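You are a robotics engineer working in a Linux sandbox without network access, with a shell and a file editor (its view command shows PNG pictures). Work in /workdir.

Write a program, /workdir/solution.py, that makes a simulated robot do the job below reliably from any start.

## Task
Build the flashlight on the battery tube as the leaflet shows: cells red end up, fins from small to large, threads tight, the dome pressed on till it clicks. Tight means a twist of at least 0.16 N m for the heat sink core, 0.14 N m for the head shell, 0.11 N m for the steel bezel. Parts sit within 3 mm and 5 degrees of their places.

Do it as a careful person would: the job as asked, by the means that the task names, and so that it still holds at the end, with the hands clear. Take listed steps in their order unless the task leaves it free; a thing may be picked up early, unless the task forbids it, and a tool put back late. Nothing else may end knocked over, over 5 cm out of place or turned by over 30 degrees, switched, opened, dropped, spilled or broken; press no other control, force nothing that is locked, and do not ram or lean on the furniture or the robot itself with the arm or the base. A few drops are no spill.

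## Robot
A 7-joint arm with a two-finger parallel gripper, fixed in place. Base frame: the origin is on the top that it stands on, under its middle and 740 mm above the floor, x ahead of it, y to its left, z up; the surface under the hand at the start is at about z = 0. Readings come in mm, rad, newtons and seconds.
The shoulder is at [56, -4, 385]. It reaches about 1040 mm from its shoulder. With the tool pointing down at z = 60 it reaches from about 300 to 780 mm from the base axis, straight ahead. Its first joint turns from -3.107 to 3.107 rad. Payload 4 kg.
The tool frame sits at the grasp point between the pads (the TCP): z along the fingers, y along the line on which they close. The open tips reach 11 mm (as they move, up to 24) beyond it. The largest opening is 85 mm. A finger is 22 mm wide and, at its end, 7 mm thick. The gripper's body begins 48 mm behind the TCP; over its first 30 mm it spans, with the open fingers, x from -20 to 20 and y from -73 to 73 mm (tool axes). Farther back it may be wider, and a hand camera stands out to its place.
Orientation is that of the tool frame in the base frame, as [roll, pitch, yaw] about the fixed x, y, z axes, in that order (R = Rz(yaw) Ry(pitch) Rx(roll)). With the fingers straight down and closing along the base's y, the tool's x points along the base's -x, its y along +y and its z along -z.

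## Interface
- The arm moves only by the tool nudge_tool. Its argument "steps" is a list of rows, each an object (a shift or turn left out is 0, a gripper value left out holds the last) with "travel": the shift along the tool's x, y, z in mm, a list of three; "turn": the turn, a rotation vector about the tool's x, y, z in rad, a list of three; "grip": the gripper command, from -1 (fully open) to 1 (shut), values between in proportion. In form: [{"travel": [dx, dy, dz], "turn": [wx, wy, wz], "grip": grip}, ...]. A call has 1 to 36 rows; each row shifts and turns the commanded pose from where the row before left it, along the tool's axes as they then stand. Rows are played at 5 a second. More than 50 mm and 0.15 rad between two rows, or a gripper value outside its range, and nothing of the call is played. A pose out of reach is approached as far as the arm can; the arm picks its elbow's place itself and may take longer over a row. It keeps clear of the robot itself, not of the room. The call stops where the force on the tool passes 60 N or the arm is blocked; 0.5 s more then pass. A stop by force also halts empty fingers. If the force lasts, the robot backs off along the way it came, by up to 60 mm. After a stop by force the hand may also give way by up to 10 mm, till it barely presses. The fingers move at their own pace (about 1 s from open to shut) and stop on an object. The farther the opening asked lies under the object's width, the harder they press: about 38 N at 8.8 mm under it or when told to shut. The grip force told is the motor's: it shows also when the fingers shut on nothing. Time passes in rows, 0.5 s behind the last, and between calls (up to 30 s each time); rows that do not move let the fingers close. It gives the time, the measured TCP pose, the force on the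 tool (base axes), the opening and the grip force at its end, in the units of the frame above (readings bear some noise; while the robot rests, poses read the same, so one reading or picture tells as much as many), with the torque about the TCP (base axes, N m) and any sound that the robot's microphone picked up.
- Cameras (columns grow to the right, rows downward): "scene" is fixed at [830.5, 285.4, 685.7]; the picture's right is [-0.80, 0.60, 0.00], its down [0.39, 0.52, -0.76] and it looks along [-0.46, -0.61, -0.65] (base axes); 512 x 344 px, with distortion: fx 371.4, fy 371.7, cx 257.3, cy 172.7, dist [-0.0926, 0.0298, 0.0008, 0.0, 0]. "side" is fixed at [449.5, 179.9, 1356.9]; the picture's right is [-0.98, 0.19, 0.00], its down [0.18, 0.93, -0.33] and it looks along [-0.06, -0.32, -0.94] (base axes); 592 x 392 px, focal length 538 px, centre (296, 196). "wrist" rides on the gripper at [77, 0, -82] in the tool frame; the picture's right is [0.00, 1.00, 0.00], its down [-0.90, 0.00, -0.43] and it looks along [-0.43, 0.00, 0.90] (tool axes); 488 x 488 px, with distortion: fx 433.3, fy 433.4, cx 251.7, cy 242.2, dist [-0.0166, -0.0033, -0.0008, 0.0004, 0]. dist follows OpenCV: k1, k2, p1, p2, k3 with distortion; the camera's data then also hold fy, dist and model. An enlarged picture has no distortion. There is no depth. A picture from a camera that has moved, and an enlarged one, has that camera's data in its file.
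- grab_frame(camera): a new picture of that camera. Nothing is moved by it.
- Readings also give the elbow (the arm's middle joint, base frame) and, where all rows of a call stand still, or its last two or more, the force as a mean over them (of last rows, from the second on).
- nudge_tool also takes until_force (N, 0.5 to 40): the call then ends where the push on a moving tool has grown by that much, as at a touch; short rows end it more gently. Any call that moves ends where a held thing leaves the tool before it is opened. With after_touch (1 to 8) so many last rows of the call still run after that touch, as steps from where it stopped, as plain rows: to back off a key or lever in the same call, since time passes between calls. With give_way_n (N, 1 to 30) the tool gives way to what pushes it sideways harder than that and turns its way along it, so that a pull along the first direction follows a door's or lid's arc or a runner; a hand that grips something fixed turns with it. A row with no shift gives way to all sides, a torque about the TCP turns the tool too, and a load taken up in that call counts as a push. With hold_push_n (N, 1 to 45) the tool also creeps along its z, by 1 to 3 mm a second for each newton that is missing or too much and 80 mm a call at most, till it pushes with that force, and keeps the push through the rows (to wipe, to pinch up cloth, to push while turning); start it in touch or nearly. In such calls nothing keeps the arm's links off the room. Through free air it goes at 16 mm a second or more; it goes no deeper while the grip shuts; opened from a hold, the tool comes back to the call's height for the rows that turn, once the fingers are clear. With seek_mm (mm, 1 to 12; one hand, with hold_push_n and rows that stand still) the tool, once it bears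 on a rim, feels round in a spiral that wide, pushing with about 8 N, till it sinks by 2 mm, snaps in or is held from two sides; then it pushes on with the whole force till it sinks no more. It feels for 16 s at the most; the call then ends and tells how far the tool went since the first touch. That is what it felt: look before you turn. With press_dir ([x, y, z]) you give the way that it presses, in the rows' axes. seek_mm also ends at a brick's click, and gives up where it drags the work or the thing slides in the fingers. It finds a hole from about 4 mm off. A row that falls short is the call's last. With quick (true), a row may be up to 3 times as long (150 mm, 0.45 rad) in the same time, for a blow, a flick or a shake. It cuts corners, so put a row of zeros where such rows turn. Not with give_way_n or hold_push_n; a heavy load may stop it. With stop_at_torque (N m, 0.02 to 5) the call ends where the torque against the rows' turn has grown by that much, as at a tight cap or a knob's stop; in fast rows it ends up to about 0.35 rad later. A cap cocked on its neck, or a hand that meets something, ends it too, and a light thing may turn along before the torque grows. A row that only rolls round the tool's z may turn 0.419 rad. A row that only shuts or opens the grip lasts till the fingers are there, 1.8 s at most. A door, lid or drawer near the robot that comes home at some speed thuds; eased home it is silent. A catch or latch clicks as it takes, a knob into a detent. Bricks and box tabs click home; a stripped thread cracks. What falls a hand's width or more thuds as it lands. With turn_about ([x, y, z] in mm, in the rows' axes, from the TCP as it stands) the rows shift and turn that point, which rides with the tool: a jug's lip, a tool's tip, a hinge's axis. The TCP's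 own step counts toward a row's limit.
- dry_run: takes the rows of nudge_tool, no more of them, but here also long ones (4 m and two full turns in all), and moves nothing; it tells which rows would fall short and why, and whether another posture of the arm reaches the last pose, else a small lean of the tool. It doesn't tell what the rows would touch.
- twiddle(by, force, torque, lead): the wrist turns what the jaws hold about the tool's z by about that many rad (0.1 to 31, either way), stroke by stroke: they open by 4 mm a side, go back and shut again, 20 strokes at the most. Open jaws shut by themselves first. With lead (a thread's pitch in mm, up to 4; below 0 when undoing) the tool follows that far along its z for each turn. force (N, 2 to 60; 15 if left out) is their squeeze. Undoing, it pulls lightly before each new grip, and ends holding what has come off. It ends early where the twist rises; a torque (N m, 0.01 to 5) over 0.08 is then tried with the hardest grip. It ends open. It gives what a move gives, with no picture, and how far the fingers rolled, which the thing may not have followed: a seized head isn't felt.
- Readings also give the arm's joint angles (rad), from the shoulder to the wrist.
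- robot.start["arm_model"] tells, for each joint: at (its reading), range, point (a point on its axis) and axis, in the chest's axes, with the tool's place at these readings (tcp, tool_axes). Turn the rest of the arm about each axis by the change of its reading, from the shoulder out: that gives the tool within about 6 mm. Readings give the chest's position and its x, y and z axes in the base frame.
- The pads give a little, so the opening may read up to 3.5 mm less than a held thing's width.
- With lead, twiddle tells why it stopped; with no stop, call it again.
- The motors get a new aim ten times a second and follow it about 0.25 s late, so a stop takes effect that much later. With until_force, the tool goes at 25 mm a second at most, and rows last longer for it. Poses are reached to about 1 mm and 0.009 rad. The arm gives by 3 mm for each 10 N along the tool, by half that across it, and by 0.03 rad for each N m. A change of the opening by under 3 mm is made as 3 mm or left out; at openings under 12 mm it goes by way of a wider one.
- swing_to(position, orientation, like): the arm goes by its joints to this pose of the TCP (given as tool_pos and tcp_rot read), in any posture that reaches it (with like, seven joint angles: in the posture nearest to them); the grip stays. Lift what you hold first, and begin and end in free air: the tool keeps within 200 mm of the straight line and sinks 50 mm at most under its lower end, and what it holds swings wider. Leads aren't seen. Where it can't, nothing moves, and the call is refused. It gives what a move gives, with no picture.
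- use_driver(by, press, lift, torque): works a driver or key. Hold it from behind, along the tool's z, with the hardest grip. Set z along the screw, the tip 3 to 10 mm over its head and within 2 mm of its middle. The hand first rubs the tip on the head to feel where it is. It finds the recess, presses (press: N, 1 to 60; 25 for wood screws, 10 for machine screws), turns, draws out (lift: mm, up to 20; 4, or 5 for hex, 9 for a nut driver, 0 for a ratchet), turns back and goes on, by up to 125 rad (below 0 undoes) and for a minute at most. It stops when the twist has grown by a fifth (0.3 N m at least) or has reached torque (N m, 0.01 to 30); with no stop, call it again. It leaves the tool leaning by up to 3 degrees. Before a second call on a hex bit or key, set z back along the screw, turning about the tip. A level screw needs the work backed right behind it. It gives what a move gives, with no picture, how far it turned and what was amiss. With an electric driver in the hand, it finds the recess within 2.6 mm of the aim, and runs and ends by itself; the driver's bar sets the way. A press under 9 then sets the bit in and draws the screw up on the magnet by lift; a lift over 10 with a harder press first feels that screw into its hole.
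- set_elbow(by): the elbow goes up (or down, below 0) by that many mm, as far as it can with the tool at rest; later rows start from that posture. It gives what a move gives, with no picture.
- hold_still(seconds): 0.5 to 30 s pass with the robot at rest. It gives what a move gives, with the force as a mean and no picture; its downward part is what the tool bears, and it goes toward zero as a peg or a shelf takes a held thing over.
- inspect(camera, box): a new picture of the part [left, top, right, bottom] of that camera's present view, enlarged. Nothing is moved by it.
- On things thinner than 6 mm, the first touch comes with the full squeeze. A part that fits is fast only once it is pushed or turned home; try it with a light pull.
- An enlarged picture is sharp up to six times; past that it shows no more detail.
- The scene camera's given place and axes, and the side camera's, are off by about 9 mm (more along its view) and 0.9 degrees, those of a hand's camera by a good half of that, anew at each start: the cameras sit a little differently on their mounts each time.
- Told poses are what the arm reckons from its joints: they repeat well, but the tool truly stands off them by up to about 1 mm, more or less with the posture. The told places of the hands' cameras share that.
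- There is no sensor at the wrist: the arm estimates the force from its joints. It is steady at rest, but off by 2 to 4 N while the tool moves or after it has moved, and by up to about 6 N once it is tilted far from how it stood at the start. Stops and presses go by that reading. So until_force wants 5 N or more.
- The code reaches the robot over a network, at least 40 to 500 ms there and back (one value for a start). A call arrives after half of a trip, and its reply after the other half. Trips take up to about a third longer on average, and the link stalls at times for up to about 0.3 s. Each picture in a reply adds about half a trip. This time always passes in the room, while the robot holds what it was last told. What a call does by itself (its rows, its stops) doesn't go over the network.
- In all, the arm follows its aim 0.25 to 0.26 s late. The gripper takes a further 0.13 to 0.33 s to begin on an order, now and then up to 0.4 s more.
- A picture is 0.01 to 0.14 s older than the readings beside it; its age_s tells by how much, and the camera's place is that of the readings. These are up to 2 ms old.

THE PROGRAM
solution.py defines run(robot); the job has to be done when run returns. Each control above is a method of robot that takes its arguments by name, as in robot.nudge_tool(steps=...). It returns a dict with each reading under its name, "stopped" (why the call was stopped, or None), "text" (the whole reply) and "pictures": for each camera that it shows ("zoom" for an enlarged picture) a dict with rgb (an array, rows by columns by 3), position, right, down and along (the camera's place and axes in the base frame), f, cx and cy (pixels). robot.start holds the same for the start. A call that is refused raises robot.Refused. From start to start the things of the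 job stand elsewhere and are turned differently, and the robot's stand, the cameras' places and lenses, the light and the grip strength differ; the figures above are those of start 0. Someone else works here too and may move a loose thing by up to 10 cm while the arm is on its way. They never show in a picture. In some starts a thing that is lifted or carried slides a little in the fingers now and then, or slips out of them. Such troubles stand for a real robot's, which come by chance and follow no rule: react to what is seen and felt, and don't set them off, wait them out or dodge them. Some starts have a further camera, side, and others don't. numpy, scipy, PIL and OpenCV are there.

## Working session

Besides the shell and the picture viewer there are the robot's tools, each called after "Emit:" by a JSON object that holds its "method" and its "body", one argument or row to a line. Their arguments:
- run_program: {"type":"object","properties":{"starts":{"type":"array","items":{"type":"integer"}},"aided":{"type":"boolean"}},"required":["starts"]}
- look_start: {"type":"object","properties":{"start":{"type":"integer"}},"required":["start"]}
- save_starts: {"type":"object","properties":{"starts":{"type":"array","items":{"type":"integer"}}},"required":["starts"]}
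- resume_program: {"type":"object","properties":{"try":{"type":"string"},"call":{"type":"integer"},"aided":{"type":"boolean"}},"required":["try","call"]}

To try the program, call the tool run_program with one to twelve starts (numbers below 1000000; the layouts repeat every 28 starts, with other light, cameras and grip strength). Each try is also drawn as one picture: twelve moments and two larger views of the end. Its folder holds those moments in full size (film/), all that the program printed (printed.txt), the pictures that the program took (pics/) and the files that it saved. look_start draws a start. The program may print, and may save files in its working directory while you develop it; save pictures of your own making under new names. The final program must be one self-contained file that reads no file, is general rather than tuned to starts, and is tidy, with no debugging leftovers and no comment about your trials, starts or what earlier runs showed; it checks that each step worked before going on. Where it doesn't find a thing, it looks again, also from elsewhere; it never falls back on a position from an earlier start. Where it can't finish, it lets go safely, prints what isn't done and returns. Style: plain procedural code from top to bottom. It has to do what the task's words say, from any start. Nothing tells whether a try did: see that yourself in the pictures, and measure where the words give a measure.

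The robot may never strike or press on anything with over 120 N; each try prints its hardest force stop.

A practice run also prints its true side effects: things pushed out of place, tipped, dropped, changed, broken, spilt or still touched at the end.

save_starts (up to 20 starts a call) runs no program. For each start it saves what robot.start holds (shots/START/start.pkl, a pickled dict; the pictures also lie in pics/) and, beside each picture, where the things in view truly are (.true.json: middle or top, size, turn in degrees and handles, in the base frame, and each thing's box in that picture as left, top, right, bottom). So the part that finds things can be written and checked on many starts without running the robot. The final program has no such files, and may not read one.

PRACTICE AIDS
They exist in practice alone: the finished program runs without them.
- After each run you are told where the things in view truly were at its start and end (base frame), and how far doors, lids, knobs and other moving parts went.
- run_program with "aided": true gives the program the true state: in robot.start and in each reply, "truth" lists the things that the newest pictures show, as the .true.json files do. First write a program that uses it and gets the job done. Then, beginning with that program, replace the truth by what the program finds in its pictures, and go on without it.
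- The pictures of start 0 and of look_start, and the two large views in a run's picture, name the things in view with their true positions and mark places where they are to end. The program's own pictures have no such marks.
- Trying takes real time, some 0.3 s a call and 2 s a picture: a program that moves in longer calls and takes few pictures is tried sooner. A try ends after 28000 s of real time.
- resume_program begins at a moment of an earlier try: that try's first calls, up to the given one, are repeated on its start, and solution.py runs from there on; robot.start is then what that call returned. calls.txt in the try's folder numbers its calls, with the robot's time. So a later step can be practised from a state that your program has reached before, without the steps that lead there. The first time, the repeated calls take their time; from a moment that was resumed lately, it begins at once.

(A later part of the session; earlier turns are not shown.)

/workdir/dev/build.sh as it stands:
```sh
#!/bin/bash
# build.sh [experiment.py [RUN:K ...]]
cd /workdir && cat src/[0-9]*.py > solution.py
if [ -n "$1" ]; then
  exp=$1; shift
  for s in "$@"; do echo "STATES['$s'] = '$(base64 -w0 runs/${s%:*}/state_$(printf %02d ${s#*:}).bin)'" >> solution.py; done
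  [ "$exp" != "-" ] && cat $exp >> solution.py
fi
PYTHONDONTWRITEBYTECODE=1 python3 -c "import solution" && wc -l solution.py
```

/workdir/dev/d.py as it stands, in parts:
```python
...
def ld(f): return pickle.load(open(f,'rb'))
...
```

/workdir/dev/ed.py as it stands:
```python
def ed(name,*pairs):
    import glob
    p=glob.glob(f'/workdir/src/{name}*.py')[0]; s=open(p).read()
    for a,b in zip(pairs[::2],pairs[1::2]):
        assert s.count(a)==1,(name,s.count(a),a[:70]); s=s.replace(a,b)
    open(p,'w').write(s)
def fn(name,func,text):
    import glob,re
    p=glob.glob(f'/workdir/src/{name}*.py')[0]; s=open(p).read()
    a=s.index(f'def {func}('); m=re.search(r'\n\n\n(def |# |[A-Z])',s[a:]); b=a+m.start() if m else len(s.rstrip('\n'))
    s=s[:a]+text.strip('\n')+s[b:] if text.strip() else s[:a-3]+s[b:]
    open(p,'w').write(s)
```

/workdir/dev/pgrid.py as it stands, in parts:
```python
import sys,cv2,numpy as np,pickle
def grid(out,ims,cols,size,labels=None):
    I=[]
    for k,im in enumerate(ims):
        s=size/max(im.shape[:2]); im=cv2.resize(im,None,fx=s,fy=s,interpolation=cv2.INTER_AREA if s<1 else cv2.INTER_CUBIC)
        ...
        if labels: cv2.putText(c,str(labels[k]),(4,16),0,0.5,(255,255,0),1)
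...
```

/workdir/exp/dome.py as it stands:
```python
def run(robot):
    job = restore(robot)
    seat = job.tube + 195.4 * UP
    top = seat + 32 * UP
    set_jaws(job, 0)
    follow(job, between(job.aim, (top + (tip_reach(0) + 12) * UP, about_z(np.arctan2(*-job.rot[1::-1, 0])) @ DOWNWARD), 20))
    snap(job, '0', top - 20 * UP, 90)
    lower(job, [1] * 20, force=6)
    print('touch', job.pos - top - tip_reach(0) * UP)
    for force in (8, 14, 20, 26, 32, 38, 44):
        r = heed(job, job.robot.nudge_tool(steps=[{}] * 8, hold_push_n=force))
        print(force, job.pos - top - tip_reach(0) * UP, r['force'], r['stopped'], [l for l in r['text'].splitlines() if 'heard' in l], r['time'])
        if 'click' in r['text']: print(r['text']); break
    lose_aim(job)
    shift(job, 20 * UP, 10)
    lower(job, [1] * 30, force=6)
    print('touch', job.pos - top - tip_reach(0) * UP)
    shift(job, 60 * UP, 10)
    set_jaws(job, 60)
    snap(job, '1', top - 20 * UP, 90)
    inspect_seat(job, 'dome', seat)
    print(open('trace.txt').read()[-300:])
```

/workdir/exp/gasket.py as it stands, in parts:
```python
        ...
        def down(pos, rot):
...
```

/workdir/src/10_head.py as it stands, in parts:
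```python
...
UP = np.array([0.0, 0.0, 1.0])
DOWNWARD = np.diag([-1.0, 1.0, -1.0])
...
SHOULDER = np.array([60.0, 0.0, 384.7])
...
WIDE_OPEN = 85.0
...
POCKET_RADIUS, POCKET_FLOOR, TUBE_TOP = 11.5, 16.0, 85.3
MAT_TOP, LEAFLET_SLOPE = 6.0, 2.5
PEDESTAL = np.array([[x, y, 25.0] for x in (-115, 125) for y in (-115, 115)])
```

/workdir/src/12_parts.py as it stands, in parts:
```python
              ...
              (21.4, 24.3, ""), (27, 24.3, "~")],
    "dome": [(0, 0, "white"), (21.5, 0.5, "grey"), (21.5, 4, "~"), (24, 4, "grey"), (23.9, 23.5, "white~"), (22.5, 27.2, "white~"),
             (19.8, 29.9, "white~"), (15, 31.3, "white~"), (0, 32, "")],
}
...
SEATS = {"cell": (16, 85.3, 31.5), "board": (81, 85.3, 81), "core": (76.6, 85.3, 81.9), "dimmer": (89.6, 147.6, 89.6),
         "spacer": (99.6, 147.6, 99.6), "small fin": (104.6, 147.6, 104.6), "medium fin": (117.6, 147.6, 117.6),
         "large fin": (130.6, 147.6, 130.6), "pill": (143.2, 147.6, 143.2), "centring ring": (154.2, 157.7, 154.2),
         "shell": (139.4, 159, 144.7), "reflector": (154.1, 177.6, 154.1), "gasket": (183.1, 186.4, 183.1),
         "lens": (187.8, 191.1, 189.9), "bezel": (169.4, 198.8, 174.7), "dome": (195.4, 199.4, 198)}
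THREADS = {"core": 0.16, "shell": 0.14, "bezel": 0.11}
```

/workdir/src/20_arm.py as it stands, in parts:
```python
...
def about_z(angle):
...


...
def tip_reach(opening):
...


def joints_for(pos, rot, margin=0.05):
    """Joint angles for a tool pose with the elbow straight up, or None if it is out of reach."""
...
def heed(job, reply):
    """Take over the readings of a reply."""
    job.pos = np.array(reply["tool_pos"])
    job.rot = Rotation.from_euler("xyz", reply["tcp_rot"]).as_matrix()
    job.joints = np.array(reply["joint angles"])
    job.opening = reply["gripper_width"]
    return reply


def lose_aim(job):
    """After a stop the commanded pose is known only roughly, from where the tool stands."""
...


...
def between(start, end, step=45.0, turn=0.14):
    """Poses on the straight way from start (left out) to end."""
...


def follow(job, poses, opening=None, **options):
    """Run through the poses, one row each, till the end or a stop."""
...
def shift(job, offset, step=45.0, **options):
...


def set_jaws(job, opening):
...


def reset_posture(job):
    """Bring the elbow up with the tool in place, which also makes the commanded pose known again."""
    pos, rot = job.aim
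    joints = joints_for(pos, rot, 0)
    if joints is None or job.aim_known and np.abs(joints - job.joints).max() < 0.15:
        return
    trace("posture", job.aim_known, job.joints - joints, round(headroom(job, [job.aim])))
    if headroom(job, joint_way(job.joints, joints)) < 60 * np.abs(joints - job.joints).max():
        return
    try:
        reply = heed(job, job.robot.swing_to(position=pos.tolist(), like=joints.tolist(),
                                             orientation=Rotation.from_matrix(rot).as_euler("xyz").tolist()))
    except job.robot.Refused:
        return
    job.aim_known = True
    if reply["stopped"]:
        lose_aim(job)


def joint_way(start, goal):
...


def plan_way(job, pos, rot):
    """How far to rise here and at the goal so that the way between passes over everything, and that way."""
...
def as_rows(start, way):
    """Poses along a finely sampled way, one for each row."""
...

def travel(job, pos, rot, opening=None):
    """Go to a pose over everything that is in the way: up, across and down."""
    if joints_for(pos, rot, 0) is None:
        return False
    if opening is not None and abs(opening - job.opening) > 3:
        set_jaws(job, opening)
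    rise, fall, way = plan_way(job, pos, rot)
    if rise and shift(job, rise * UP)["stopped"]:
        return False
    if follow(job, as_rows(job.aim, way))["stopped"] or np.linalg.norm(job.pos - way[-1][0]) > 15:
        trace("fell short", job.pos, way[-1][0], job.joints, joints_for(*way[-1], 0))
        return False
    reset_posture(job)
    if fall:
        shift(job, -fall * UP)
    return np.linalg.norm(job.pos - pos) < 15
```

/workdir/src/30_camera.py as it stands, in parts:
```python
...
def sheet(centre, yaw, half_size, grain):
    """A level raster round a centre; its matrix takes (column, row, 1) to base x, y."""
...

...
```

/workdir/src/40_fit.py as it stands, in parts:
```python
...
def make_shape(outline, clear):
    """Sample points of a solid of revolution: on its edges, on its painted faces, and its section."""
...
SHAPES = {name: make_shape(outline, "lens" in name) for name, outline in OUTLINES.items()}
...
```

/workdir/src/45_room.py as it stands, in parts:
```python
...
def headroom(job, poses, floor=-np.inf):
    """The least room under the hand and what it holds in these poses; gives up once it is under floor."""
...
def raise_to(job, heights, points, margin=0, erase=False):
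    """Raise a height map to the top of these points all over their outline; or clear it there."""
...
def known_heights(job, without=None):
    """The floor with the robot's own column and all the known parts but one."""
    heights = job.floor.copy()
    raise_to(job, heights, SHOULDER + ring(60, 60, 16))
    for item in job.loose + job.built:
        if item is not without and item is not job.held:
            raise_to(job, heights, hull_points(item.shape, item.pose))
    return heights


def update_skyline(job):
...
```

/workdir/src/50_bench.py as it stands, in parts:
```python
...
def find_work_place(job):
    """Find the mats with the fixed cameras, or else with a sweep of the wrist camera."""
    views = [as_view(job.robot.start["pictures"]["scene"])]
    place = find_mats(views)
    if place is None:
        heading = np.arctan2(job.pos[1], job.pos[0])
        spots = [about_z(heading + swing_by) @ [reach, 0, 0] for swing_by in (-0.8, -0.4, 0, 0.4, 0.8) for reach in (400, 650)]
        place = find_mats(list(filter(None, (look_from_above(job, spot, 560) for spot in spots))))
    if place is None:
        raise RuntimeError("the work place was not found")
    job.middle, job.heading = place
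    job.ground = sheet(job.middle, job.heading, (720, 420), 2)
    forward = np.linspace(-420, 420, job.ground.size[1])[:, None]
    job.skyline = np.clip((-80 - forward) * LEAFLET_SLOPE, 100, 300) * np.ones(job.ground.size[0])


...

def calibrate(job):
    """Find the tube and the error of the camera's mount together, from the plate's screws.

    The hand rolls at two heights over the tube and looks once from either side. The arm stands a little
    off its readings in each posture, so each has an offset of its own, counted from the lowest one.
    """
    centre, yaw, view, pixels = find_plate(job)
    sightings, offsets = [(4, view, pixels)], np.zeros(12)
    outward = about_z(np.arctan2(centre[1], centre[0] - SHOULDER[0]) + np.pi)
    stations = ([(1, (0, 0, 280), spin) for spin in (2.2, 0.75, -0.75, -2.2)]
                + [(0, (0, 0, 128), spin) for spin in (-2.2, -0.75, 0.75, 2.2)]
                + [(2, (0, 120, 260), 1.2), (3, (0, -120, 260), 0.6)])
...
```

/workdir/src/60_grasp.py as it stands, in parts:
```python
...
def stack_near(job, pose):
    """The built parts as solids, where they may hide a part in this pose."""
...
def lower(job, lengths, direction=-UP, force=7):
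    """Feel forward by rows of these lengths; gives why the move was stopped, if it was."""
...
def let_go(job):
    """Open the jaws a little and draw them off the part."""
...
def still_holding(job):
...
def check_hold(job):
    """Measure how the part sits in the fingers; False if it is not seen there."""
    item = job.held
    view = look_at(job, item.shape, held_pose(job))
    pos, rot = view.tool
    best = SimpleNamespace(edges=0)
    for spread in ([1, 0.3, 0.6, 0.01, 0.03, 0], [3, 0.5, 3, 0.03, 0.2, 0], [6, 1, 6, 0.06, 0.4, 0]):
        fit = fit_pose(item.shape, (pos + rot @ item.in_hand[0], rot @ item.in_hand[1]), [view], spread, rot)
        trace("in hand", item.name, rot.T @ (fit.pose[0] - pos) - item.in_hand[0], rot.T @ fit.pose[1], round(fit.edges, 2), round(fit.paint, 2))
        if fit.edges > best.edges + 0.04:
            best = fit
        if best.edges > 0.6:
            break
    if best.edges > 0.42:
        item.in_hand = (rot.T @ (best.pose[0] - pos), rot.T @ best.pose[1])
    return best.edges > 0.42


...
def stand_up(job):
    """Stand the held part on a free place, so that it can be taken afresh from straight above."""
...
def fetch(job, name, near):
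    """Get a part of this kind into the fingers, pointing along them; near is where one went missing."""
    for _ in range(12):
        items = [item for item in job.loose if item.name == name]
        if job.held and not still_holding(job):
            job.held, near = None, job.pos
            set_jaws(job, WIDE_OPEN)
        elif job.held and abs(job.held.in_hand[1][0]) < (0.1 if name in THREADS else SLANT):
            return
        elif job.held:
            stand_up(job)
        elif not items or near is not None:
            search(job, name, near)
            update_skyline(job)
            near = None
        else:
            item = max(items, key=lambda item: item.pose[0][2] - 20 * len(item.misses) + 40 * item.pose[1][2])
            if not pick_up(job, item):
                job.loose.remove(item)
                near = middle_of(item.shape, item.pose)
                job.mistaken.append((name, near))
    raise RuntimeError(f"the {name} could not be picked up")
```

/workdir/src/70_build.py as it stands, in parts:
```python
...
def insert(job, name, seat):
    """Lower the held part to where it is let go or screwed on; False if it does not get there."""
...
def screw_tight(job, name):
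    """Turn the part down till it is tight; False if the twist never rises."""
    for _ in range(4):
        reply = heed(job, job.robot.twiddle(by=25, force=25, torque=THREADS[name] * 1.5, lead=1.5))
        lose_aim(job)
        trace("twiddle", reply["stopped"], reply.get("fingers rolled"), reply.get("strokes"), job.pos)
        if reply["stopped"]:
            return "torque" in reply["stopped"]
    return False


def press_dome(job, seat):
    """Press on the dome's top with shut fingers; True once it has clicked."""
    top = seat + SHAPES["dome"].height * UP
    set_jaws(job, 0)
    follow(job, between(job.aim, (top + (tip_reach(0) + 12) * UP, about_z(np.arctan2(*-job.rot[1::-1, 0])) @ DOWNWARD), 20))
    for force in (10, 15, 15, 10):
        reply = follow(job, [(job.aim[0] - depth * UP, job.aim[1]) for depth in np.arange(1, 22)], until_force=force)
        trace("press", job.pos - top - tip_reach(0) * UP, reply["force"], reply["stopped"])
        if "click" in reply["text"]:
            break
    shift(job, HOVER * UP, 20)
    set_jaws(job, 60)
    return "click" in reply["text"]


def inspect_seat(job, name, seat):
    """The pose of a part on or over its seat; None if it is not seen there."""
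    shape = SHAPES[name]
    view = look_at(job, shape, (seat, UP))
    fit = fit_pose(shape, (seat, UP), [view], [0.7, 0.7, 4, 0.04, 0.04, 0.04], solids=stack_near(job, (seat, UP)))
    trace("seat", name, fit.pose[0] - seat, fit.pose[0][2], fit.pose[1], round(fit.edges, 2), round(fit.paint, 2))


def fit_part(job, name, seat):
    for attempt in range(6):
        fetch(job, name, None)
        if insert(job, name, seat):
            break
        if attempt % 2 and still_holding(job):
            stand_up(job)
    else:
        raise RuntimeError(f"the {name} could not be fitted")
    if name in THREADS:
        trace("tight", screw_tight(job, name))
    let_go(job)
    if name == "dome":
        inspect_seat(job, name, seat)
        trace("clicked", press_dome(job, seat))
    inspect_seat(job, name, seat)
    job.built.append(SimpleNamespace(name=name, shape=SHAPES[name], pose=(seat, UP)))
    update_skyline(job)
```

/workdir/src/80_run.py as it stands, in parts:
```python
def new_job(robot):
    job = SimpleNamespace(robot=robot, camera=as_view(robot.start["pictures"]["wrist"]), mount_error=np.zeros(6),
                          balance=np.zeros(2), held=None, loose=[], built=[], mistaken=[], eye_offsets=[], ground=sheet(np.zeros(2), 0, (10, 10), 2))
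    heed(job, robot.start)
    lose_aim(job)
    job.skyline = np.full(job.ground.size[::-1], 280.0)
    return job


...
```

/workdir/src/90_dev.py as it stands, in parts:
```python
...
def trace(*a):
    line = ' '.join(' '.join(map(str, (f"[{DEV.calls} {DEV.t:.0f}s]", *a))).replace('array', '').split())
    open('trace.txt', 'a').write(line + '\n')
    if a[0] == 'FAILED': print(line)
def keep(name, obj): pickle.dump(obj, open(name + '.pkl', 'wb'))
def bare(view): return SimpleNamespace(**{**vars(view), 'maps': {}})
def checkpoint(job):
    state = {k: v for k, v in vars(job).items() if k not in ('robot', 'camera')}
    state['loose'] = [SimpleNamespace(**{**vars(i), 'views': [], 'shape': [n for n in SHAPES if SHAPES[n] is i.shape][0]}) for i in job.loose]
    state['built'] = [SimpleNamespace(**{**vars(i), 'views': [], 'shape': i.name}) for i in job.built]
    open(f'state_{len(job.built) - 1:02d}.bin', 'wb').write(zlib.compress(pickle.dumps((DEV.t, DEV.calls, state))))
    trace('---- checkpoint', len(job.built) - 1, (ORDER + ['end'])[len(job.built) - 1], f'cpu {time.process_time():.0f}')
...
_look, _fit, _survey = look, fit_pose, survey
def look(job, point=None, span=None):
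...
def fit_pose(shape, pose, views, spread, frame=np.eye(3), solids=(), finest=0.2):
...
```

```bash
cd /workdir && cat > /tmp/e1.py <<'E'
from ed import *
ed('10','MAT_TOP, LEAFLET_SLOPE = 6.0, 2.5','''MAT_TOP, LEAFLET_SLOPE = 6.0, 2.5
TUBE_ON_BENCH, BACK_WALL, SIDE_WALL = np.array([-18.0, 59.0, 0.0]), -348.0, -620.0''')
ed('20','''    job.opening = reply["gripper_width"]
''','''    job.opening = reply["gripper_width"]
    job.heard += " ".join(line for line in reply["text"].splitlines() if line.startswith("heard"))
''')
fn('20','reset_posture','''
def reset_posture(job, slack):
    """Bring the elbow up with the tool in place, which also makes the commanded pose known again."""
    pos, rot = job.aim
    joints = joints_for(pos, rot, 0)
    drift = 0 if joints is None else np.abs(joints - job.joints).max()
    if joints is None or drift < slack and (job.aim_known or slack > 0.3):
        return
    rise = max(60 * drift - headroom(job, joint_way(job.joints, joints)), 0)
    trace("posture", job.aim_known, job.joints - joints, round(rise)) if drift > 0.7 or rise else None
    if rise and (drift < 0.5 or joints_for(pos + rise * UP, rot, 0) is None or shift(job, rise * UP)["stopped"]):
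        return
    try:
        reply = job.robot.swing_to(position=job.aim[0].tolist(), like=joints_for(*job.aim, 0).tolist(),
                                   orientation=Rotation.from_matrix(rot).as_euler("xyz").tolist())
        job.aim_known = True
        if heed(job, reply)["stopped"]:
            lose_aim(job)
    except job.robot.Refused:
        heed(job, job.robot.set_elbow(by=300))
    if rise:
        shift(job, -rise * UP)
''')
fn('20','travel','''
def travel(job, pos, rot, opening=None):
    """Go to a pose over everything that is in the way: up, across and down.

    The arm lets its elbow sink as the hand turns, so the way is taken in short legs.
    """
    if joints_for(pos, rot, 0) is None:
        return False
    if opening is not None and abs(opening - job.opening) > 3:
        set_jaws(job, opening)
    rise, fall, way = plan_way(job, pos, rot)
    if rise and shift(job, rise * UP)["stopped"]:
        return False
    reset_posture(job, 0.7)
    poses = as_rows(job.aim, way)
    for leg in np.array_split(np.arange(len(poses)), 1 + len(poses) // 11):
        if follow(job, [poses[index] for index in leg])["stopped"] or np.linalg.norm(job.pos - poses[leg[-1]][0]) > 15:
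            trace("fell short", job.pos, poses[leg[-1]][0], job.joints, joints_for(*poses[leg[-1]], 0))
            return False
        reset_posture(job, 0.4 if leg[-1] < len(poses) - 1 else 0.15)
    if fall:
        shift(job, -fall * UP)
    return np.linalg.norm(job.pos - pos) < 15
''')
ed('50','''    job.middle, job.heading = place
    job.ground = sheet(job.middle, job.heading, (720, 420), 2)
    forward = np.linspace(-420, 420, job.ground.size[1])[:, None]
    job.skyline = np.clip((-80 - forward) * LEAFLET_SLOPE, 100, 300) * np.ones(job.ground.size[0])
''','''    lay_out(job, *place)


def lay_out(job, middle, heading):
    """Set the bench's frame, with the walls and a cautious guess at how high things stand on it."""
    job.middle, job.heading = middle, heading
    job.ground = sheet(middle, heading, (720, 420), 2)
    along, forward = np.meshgrid(np.linspace(-720, 720, job.ground.size[0]), np.linspace(-420, 420, job.ground.size[1]))
    job.walls = np.float32(999 * ((forward < BACK_WALL) | (along < SIDE_WALL)))
    job.skyline = np.maximum(np.clip((-80 - forward) * LEAFLET_SLOPE, 100, 300), job.walls)
''')
ed('45','''    heights = job.floor.copy()
    raise_to(job, heights, SHOULDER''','''    heights = np.maximum(job.floor, job.walls)
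    raise_to(job, heights, SHOULDER''',
'"""The floor with the robot\'s own column and','"""The floor with the walls, the robot\'s own column and')
ed('80','''    calibrate(job)
''','''    calibrate(job)
    if abs(job.plate_yaw - job.heading) < 0.35:
        lay_out(job, job.tube - about_z(job.plate_yaw) @ TUBE_ON_BENCH, job.plate_yaw)
''','held=None, loose','held=None, heard="", loose')
ed('60','for _ in range(12):','for _ in range(20):')
ed('12','"gasket": (183.1, 186.4, 183.1)','"gasket": (183.1, 186.4, 184.4)','"bezel": (169.4, 198.8, 174.7), "dome": (195.4, 199.4, 198)','"bezel": (170, 199.4, 175.1), "dome": (195, 200, 196.4)')
ed('70','THREADS[name] * 1.5','2 * THREADS[name]')
fn('70','press_dome','''
def press_dome(job, seat):
    """Press on the dome's top with shut fingers, harder and harder; True once it has clicked."""
    top = seat + (SHAPES["dome"].height + tip_reach(0)) * UP
    set_jaws(job, 0)
    follow(job, between(job.aim, (top + 12 * UP, about_z(np.arctan2(*-job.rot[1::-1, 0])) @ DOWNWARD), 20))
    if lower(job, [1] * 18, force=6):
        for force in (15, 25, 35, 45):
            if not clicked(job):
                heed(job, job.robot.nudge_tool(steps=[{}] * 8, hold_push_n=force))
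                trace("press", force, job.pos - top, job.heard)
        if not clicked(job):
            heed(job, job.robot.nudge_tool(steps=[{"travel": [0, 0, 1]}] * 3 + [{}] * 3))
        heed(job, job.robot.nudge_tool(steps=[{"travel": [0, 0, -5]}] * 5))
        lose_aim(job)
    shift(job, 35 * UP, 20)
    set_jaws(job, 60)
    return clicked(job)


def clicked(job):
    return "snap" in job.heard or "click" in job.heard
''')
fn('70','inspect_seat','''
def find_on_stack(job, name, seat):
    """The pose of a part that is on or over its seat; None if it is seen there from no side."""
    shape, solids = SHAPES[name], stack_near(job, (seat, UP))
    heights = sorted({0, SEATS[name][2] - SEATS[name][0], SEATS[name][1] - seat[2]})
    for attempt in range(3):
        if attempt:
            spin = about_z(2 * attempt - 3) @ about_z(np.arctan2(seat[1], seat[0])) @ DOWNWARD
            travel(job, seat * [1, 1, 0] + (SEATS[name][1] + shape.height + 50) * UP, spin, WIDE_OPEN)
        view = look(job, seat + (heights[-1] * (attempt > 0) + shape.height) / 2 * UP,
                    2 * np.hypot(shape.radius, shape.height / 2) + 30 + heights[-1] * (attempt > 0) / 2)
        guesses = [(0, [0.7, 0.7, 3, 0.04, 0.04, 0.04])] + [(height, [4, 4, 5, 0.2, 0.2, 0.2]) for height in heights * attempt][:3]
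        for height, spread in guesses:
            fit = fit_pose(shape, (seat + height * UP, UP), [view], spread, solids=solids)
            trace("seat", name, fit.pose[0] - seat, fit.pose[1], round(fit.edges, 2), round(fit.paint, 2))
            if fit.edges > 0.45 and fit.paint > 0.15:
                return fit.pose
    return None


def is_seated(pose, seat):
    return np.linalg.norm((pose[0] - seat)[:2]) < 3.5 and pose[0][2] - seat[2] < 3.5 and pose[1][2] > np.cos(0.13)
''')
fn('70','fit_part','''
def fit_part(job, name, seat):
    """Fetch a part and fit it, afresh wherever it goes astray."""
    missing_near = None
    for attempt in range(8):
        fetch(job, name, missing_near)
        missing_near, job.heard = None, ""
        if not insert(job, name, seat):
            if attempt % 2 and still_holding(job):
                stand_up(job)
            continue
        fast = name not in THREADS or still_holding(job) and screw_tight(job, name)
        let_go(job)
        pose = find_on_stack(job, name, seat)
        if pose is None:
            missing_near = seat
        elif fast and is_seated(pose, seat) and (name != "dome" or press_dome(job, seat)):
            job.built.append(SimpleNamespace(name=name, shape=SHAPES[name], pose=(seat, UP)))
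            update_skyline(job)
            return
        else:
            trace("not seated", name, fast)
            job.loose.append(SimpleNamespace(name=name, shape=SHAPES[name], pose=pose, views=[], misses=[]))
    raise RuntimeError(f"the {name} could not be fitted")
''')
ed('60','''        fit = fit_pose(item.shape, (pos + rot @ item.in_hand[0], rot @ item.in_hand[1]), [view], spread, rot)
''','''        spread = np.array(spread) * ([1, 1, 1, 0.3, 0.3, 0] if item.name == "dome" else 1)
        fit = fit_pose(item.shape, (pos + rot @ item.in_hand[0], rot @ item.in_hand[1]), [view], spread, rot)
''')
ed('90',"if a[0] == 'FAILED': print(line)","if a[0] in ('FAILED', 'DONE'): print(line)","        checkpoint(job)\n    except","        checkpoint(job); shift(job, 60 * UP); trace('DONE')\n    except")
E
dev/py /tmp/e1.py && dev/build.sh && grep -h "in hand dome\|measure dome\|grasp dome" runs/026*/trace.txt && dev/py dev/fits.py -s370 -r 026_start14 dome + 026_start3 dome
```

```text
1581 solution.py
[510 1162s] measure dome 0.83 0.9 1.3
[510 1162s] grasp dome (([ 89.52, -243.95, 6. ]), ([0., 0., 1.])) [ 0.54 3.4 -0.12 66. ] None
[520 1180s] in hand dome [-1.35 0.11 2.11] [-0.2 -0. -0.98] 0.75 0.33
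[489 1045s] measure dome 0.78 0.57 6.8
[489 1045s] grasp dome (([ 69.38, -429.09, 0. ]), ([0., 0., 1.])) [ 0.01 3.14 0. 66. ] None
[499 1061s] in hand dome [-1.21 0.11 1.54] [ 0.03 0. -1. ] 0.55 0.4
[499 1061s] in hand dome [-6.01 -1.65 0.57] [ 0.43 0.05 -0.9 ] 0.53 0.4
[499 1061s] in hand dome [-1.74 -0.71 5.2 ] [ 0.78 0.01 -0.62] 0.31 0.59
```

View /workdir/dev/a.png

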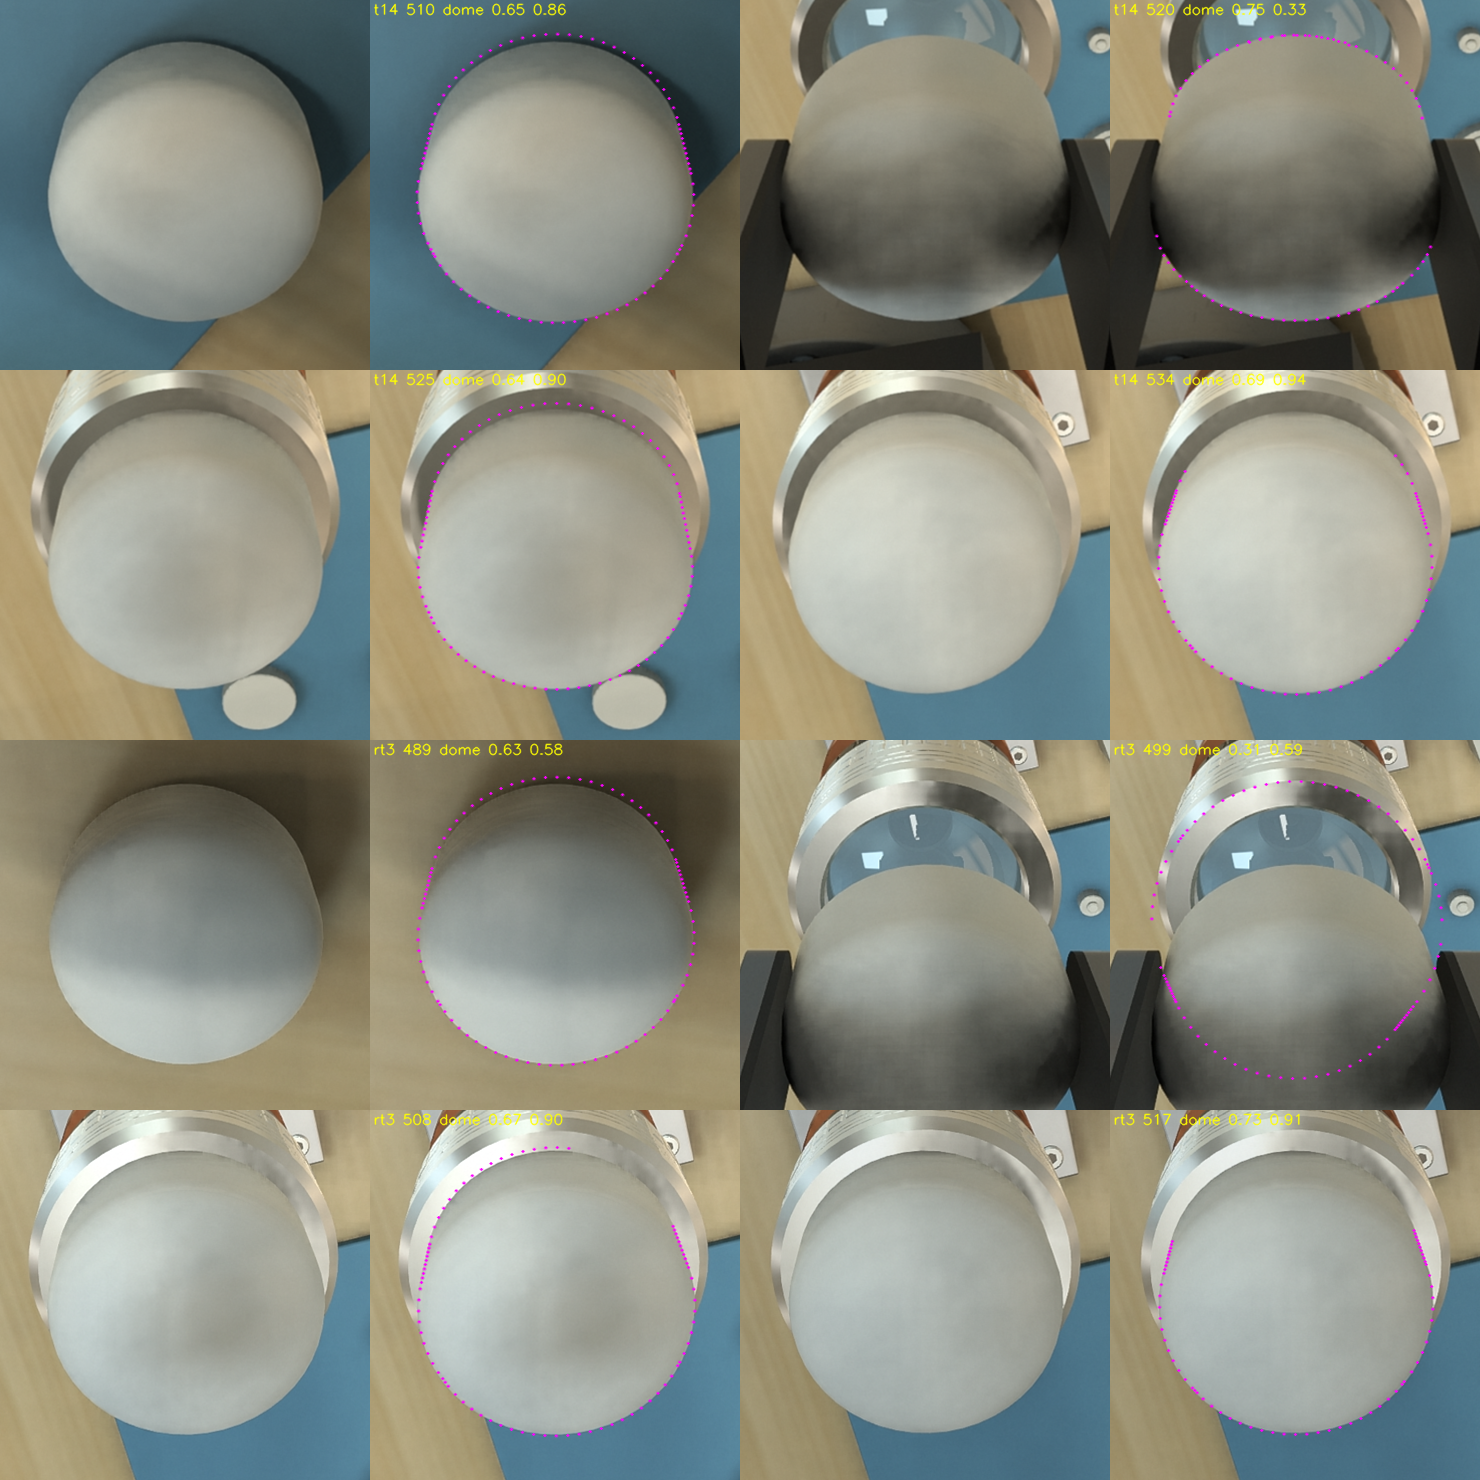

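```bash
cd /workdir && cat > /tmp/dm.py <<'E'
from d import *
import itertools
F=[('026_start14',510,6,None),('026_start3',489,0,None),('026_start14',525,195.9,1),('026_start3',508,195.9,1),('026_start14',534,195.9,1),('026_start3',517,195.9,1),('026_start14',520,None,0),('026_start3',499,None,0)]
D=[(ld(f'/workdir/runs/{r}/fit_{n:04d}.pkl'),z,k) for r,n,z,k in F]
res=[]
for h0,up in itertools.product((5,6,7,8),(0,0.7,1.4,2.1)):
    o=[(0, 0, "white"), (21.5, 0.5, "grey"), (21.5, h0, "~"), (24, h0, "grey"), (23.9, 23.5+up, "white~"), (22.5, 27.2+up, "white~"),(19.8, 29.9+up, "white~"), (15, min(31.3+up,32.8), "white~"), (0, 33, "")]
    sh=make_shape(o,False); sc=[]
    for (name,v,prior,fit,sol),z,k in D:
        v.maps={}
        if z is None: f=S._fit(sh,prior,[v],[0.5,0.2,0.3,0,0,0],v.tool[1])
        else: f=S._fit(sh,(fit.pose[0]*[1,1,0]+z*UP,UP),[v],[1.5,1.5,0.2,0,0,0],finest=0.3)
        sc.append(f.edges)
    print(h0,up,np.round(sc,2),round(np.mean(sc),3),flush=True)
E
dev/py /tmp/dm.py
```

```text
5 0 [0.83 0.78 0.72 0.77 0.77 0.81 0.44 0.64] 0.719
5 0.7 [0.76 0.72 0.63 0.65 0.68 0.72 0.44 0.47] 0.635
5 1.4 [0.65 0.63 0.57 0.58 0.62 0.63 0.49 0.42] 0.574
5 2.1 [0.52 0.53 0.46 0.49 0.58 0.58 0.46 0.44] 0.505
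6 0 [0.83 0.8  0.79 0.82 0.82 0.84 0.61 0.69] 0.776
6 0.7 [0.79 0.73 0.66 0.75 0.75 0.77 0.35 0.45] 0.657
6 1.4 [0.71 0.67 0.56 0.61 0.66 0.65 0.39 0.45] 0.588
6 2.1 [0.53 0.57 0.42 0.5  0.59 0.55 0.4  0.46] 0.504
7 0 [0.86 0.83 0.83 0.86 0.83 0.84 0.63 0.65] 0.792
7 0.7 [0.8  0.77 0.73 0.8  0.78 0.8  0.57 0.6 ] 0.732
7 1.4 [0.74 0.69 0.59 0.67 0.69 0.73 0.33 0.36] 0.601
7 2.1 [0.64 0.59 0.55 0.55 0.59 0.59 0.37 0.38] 0.531
8 0 [0.87 0.83 0.83 0.84 0.83 0.87 0.59 0.65] 0.789
8 0.7 [0.83 0.79 0.77 0.81 0.81 0.84 0.57 0.64] 0.757
8 1.4 [0.75 0.71 0.61 0.74 0.74 0.78 0.3  0.33] 0.62
8 2.1 [0.67 0.61 0.54 0.57 0.64 0.68 0.29 0.33] 0.541
```

```bash
cd /workdir && sed -i 's/itertools.product((5,6,7,8),(0,0.7,1.4,2.1))/itertools.product((4.5,5.5,6.3,7),(-1.5,-1,-0.5,0))/' /tmp/dm.py && dev/py /tmp/dm.py
```

```text
4.5 -1.5 [0.87 0.84 0.84 0.84 0.82 0.86 0.73 0.74] 0.818
4.5 -1 [0.85 0.83 0.81 0.84 0.82 0.86 0.7  0.7 ] 0.8
4.5 -0.5 [0.84 0.79 0.75 0.81 0.79 0.83 0.59 0.64] 0.755
4.5 0 [0.81 0.77 0.69 0.76 0.76 0.79 0.42 0.46] 0.683
5.5 -1.5 [0.88 0.84 0.86 0.87 0.82 0.84 0.73 0.76] 0.826
5.5 -1 [0.87 0.85 0.87 0.86 0.84 0.86 0.71 0.76] 0.827
5.5 -0.5 [0.86 0.82 0.83 0.85 0.82 0.84 0.65 0.73] 0.8
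5.5 0 [0.83 0.79 0.76 0.81 0.79 0.82 0.59 0.69] 0.759
6.3 -1.5 [0.87 0.83 0.85 0.86 0.82 0.84 0.68 0.73] 0.809
6.3 -1 [0.88 0.85 0.87 0.87 0.83 0.86 0.69 0.71] 0.821
6.3 -0.5 [0.88 0.84 0.86 0.87 0.83 0.85 0.65 0.69] 0.808
6.3 0 [0.84 0.81 0.81 0.85 0.82 0.84 0.63 0.67] 0.783
7 -1.5 [0.84 0.81 0.83 0.85 0.8  0.84 0.62 0.66] 0.781
7 -1 [0.88 0.84 0.86 0.87 0.83 0.86 0.64 0.67] 0.806
7 -0.5 [0.88 0.84 0.86 0.88 0.83 0.85 0.65 0.66] 0.805
7 0 [0.86 0.83 0.83 0.86 0.83 0.84 0.63 0.65] 0.792
```

```bash
cd /workdir && cat > /tmp/e2.py <<'E'
from ed import *
ed('12','''(21.5, 4, "~"), (24, 4, "grey"), (23.9, 23.5, "white~"), (22.5, 27.2, "white~"),
             (19.8, 29.9, "white~"), (15, 31.3, "white~"), (0, 32, "")]''','''(21.5, 5.5, "~"), (24, 5.5, "grey"), (23.9, 22.3, "white~"), (22.5, 26, "white~"),
             (19.8, 28.7, "white~"), (15, 30.3, "white~"), (0, 33, "")]''','"dome": (195, 200, 196.4)','"dome": (194.6, 200, 195.9)')
ed('60','''        spread = np.array(spread) * ([1, 1, 1, 0.3, 0.3, 0] if item.name == "dome" else 1)
''','')
E
dev/py /tmp/e2.py && dev/build.sh && cat > dev/sum.sh <<'E'
#!/bin/bash
# sum.sh RUNPREFIX: the unusual lines of each trace
for d in /workdir/runs/$1_start*; do echo "== $(basename $d)"; grep -v "checkpoint\|\] measure .* 0\.[6-9][0-9]* [01]\.[0-9]* [0-4]\.[0-9]$\|\] grasp\|\] closed\|\] in hand.* 0\.[6-9][0-9]* [01]\.[0-9]*$\|\] lined up\|\] lowered\|\] seat.* 0\.[6-9][0-9]* [01]\.[0-9]*$\|twiddle\|\] pockets\|\] calibrate\|\] posture\|\] press\|! nudge_tool None \[\]\|heard: snap" $d/trace.txt | cut -c1-${2:-190}; done
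E
chmod +x dev/sum.sh; free -m
```

```text
1580 solution.py
               total        used        free      shared  buff/cache   available
Mem:            3984         384        3436          13         386        3600
Swap:              0           0           0
```

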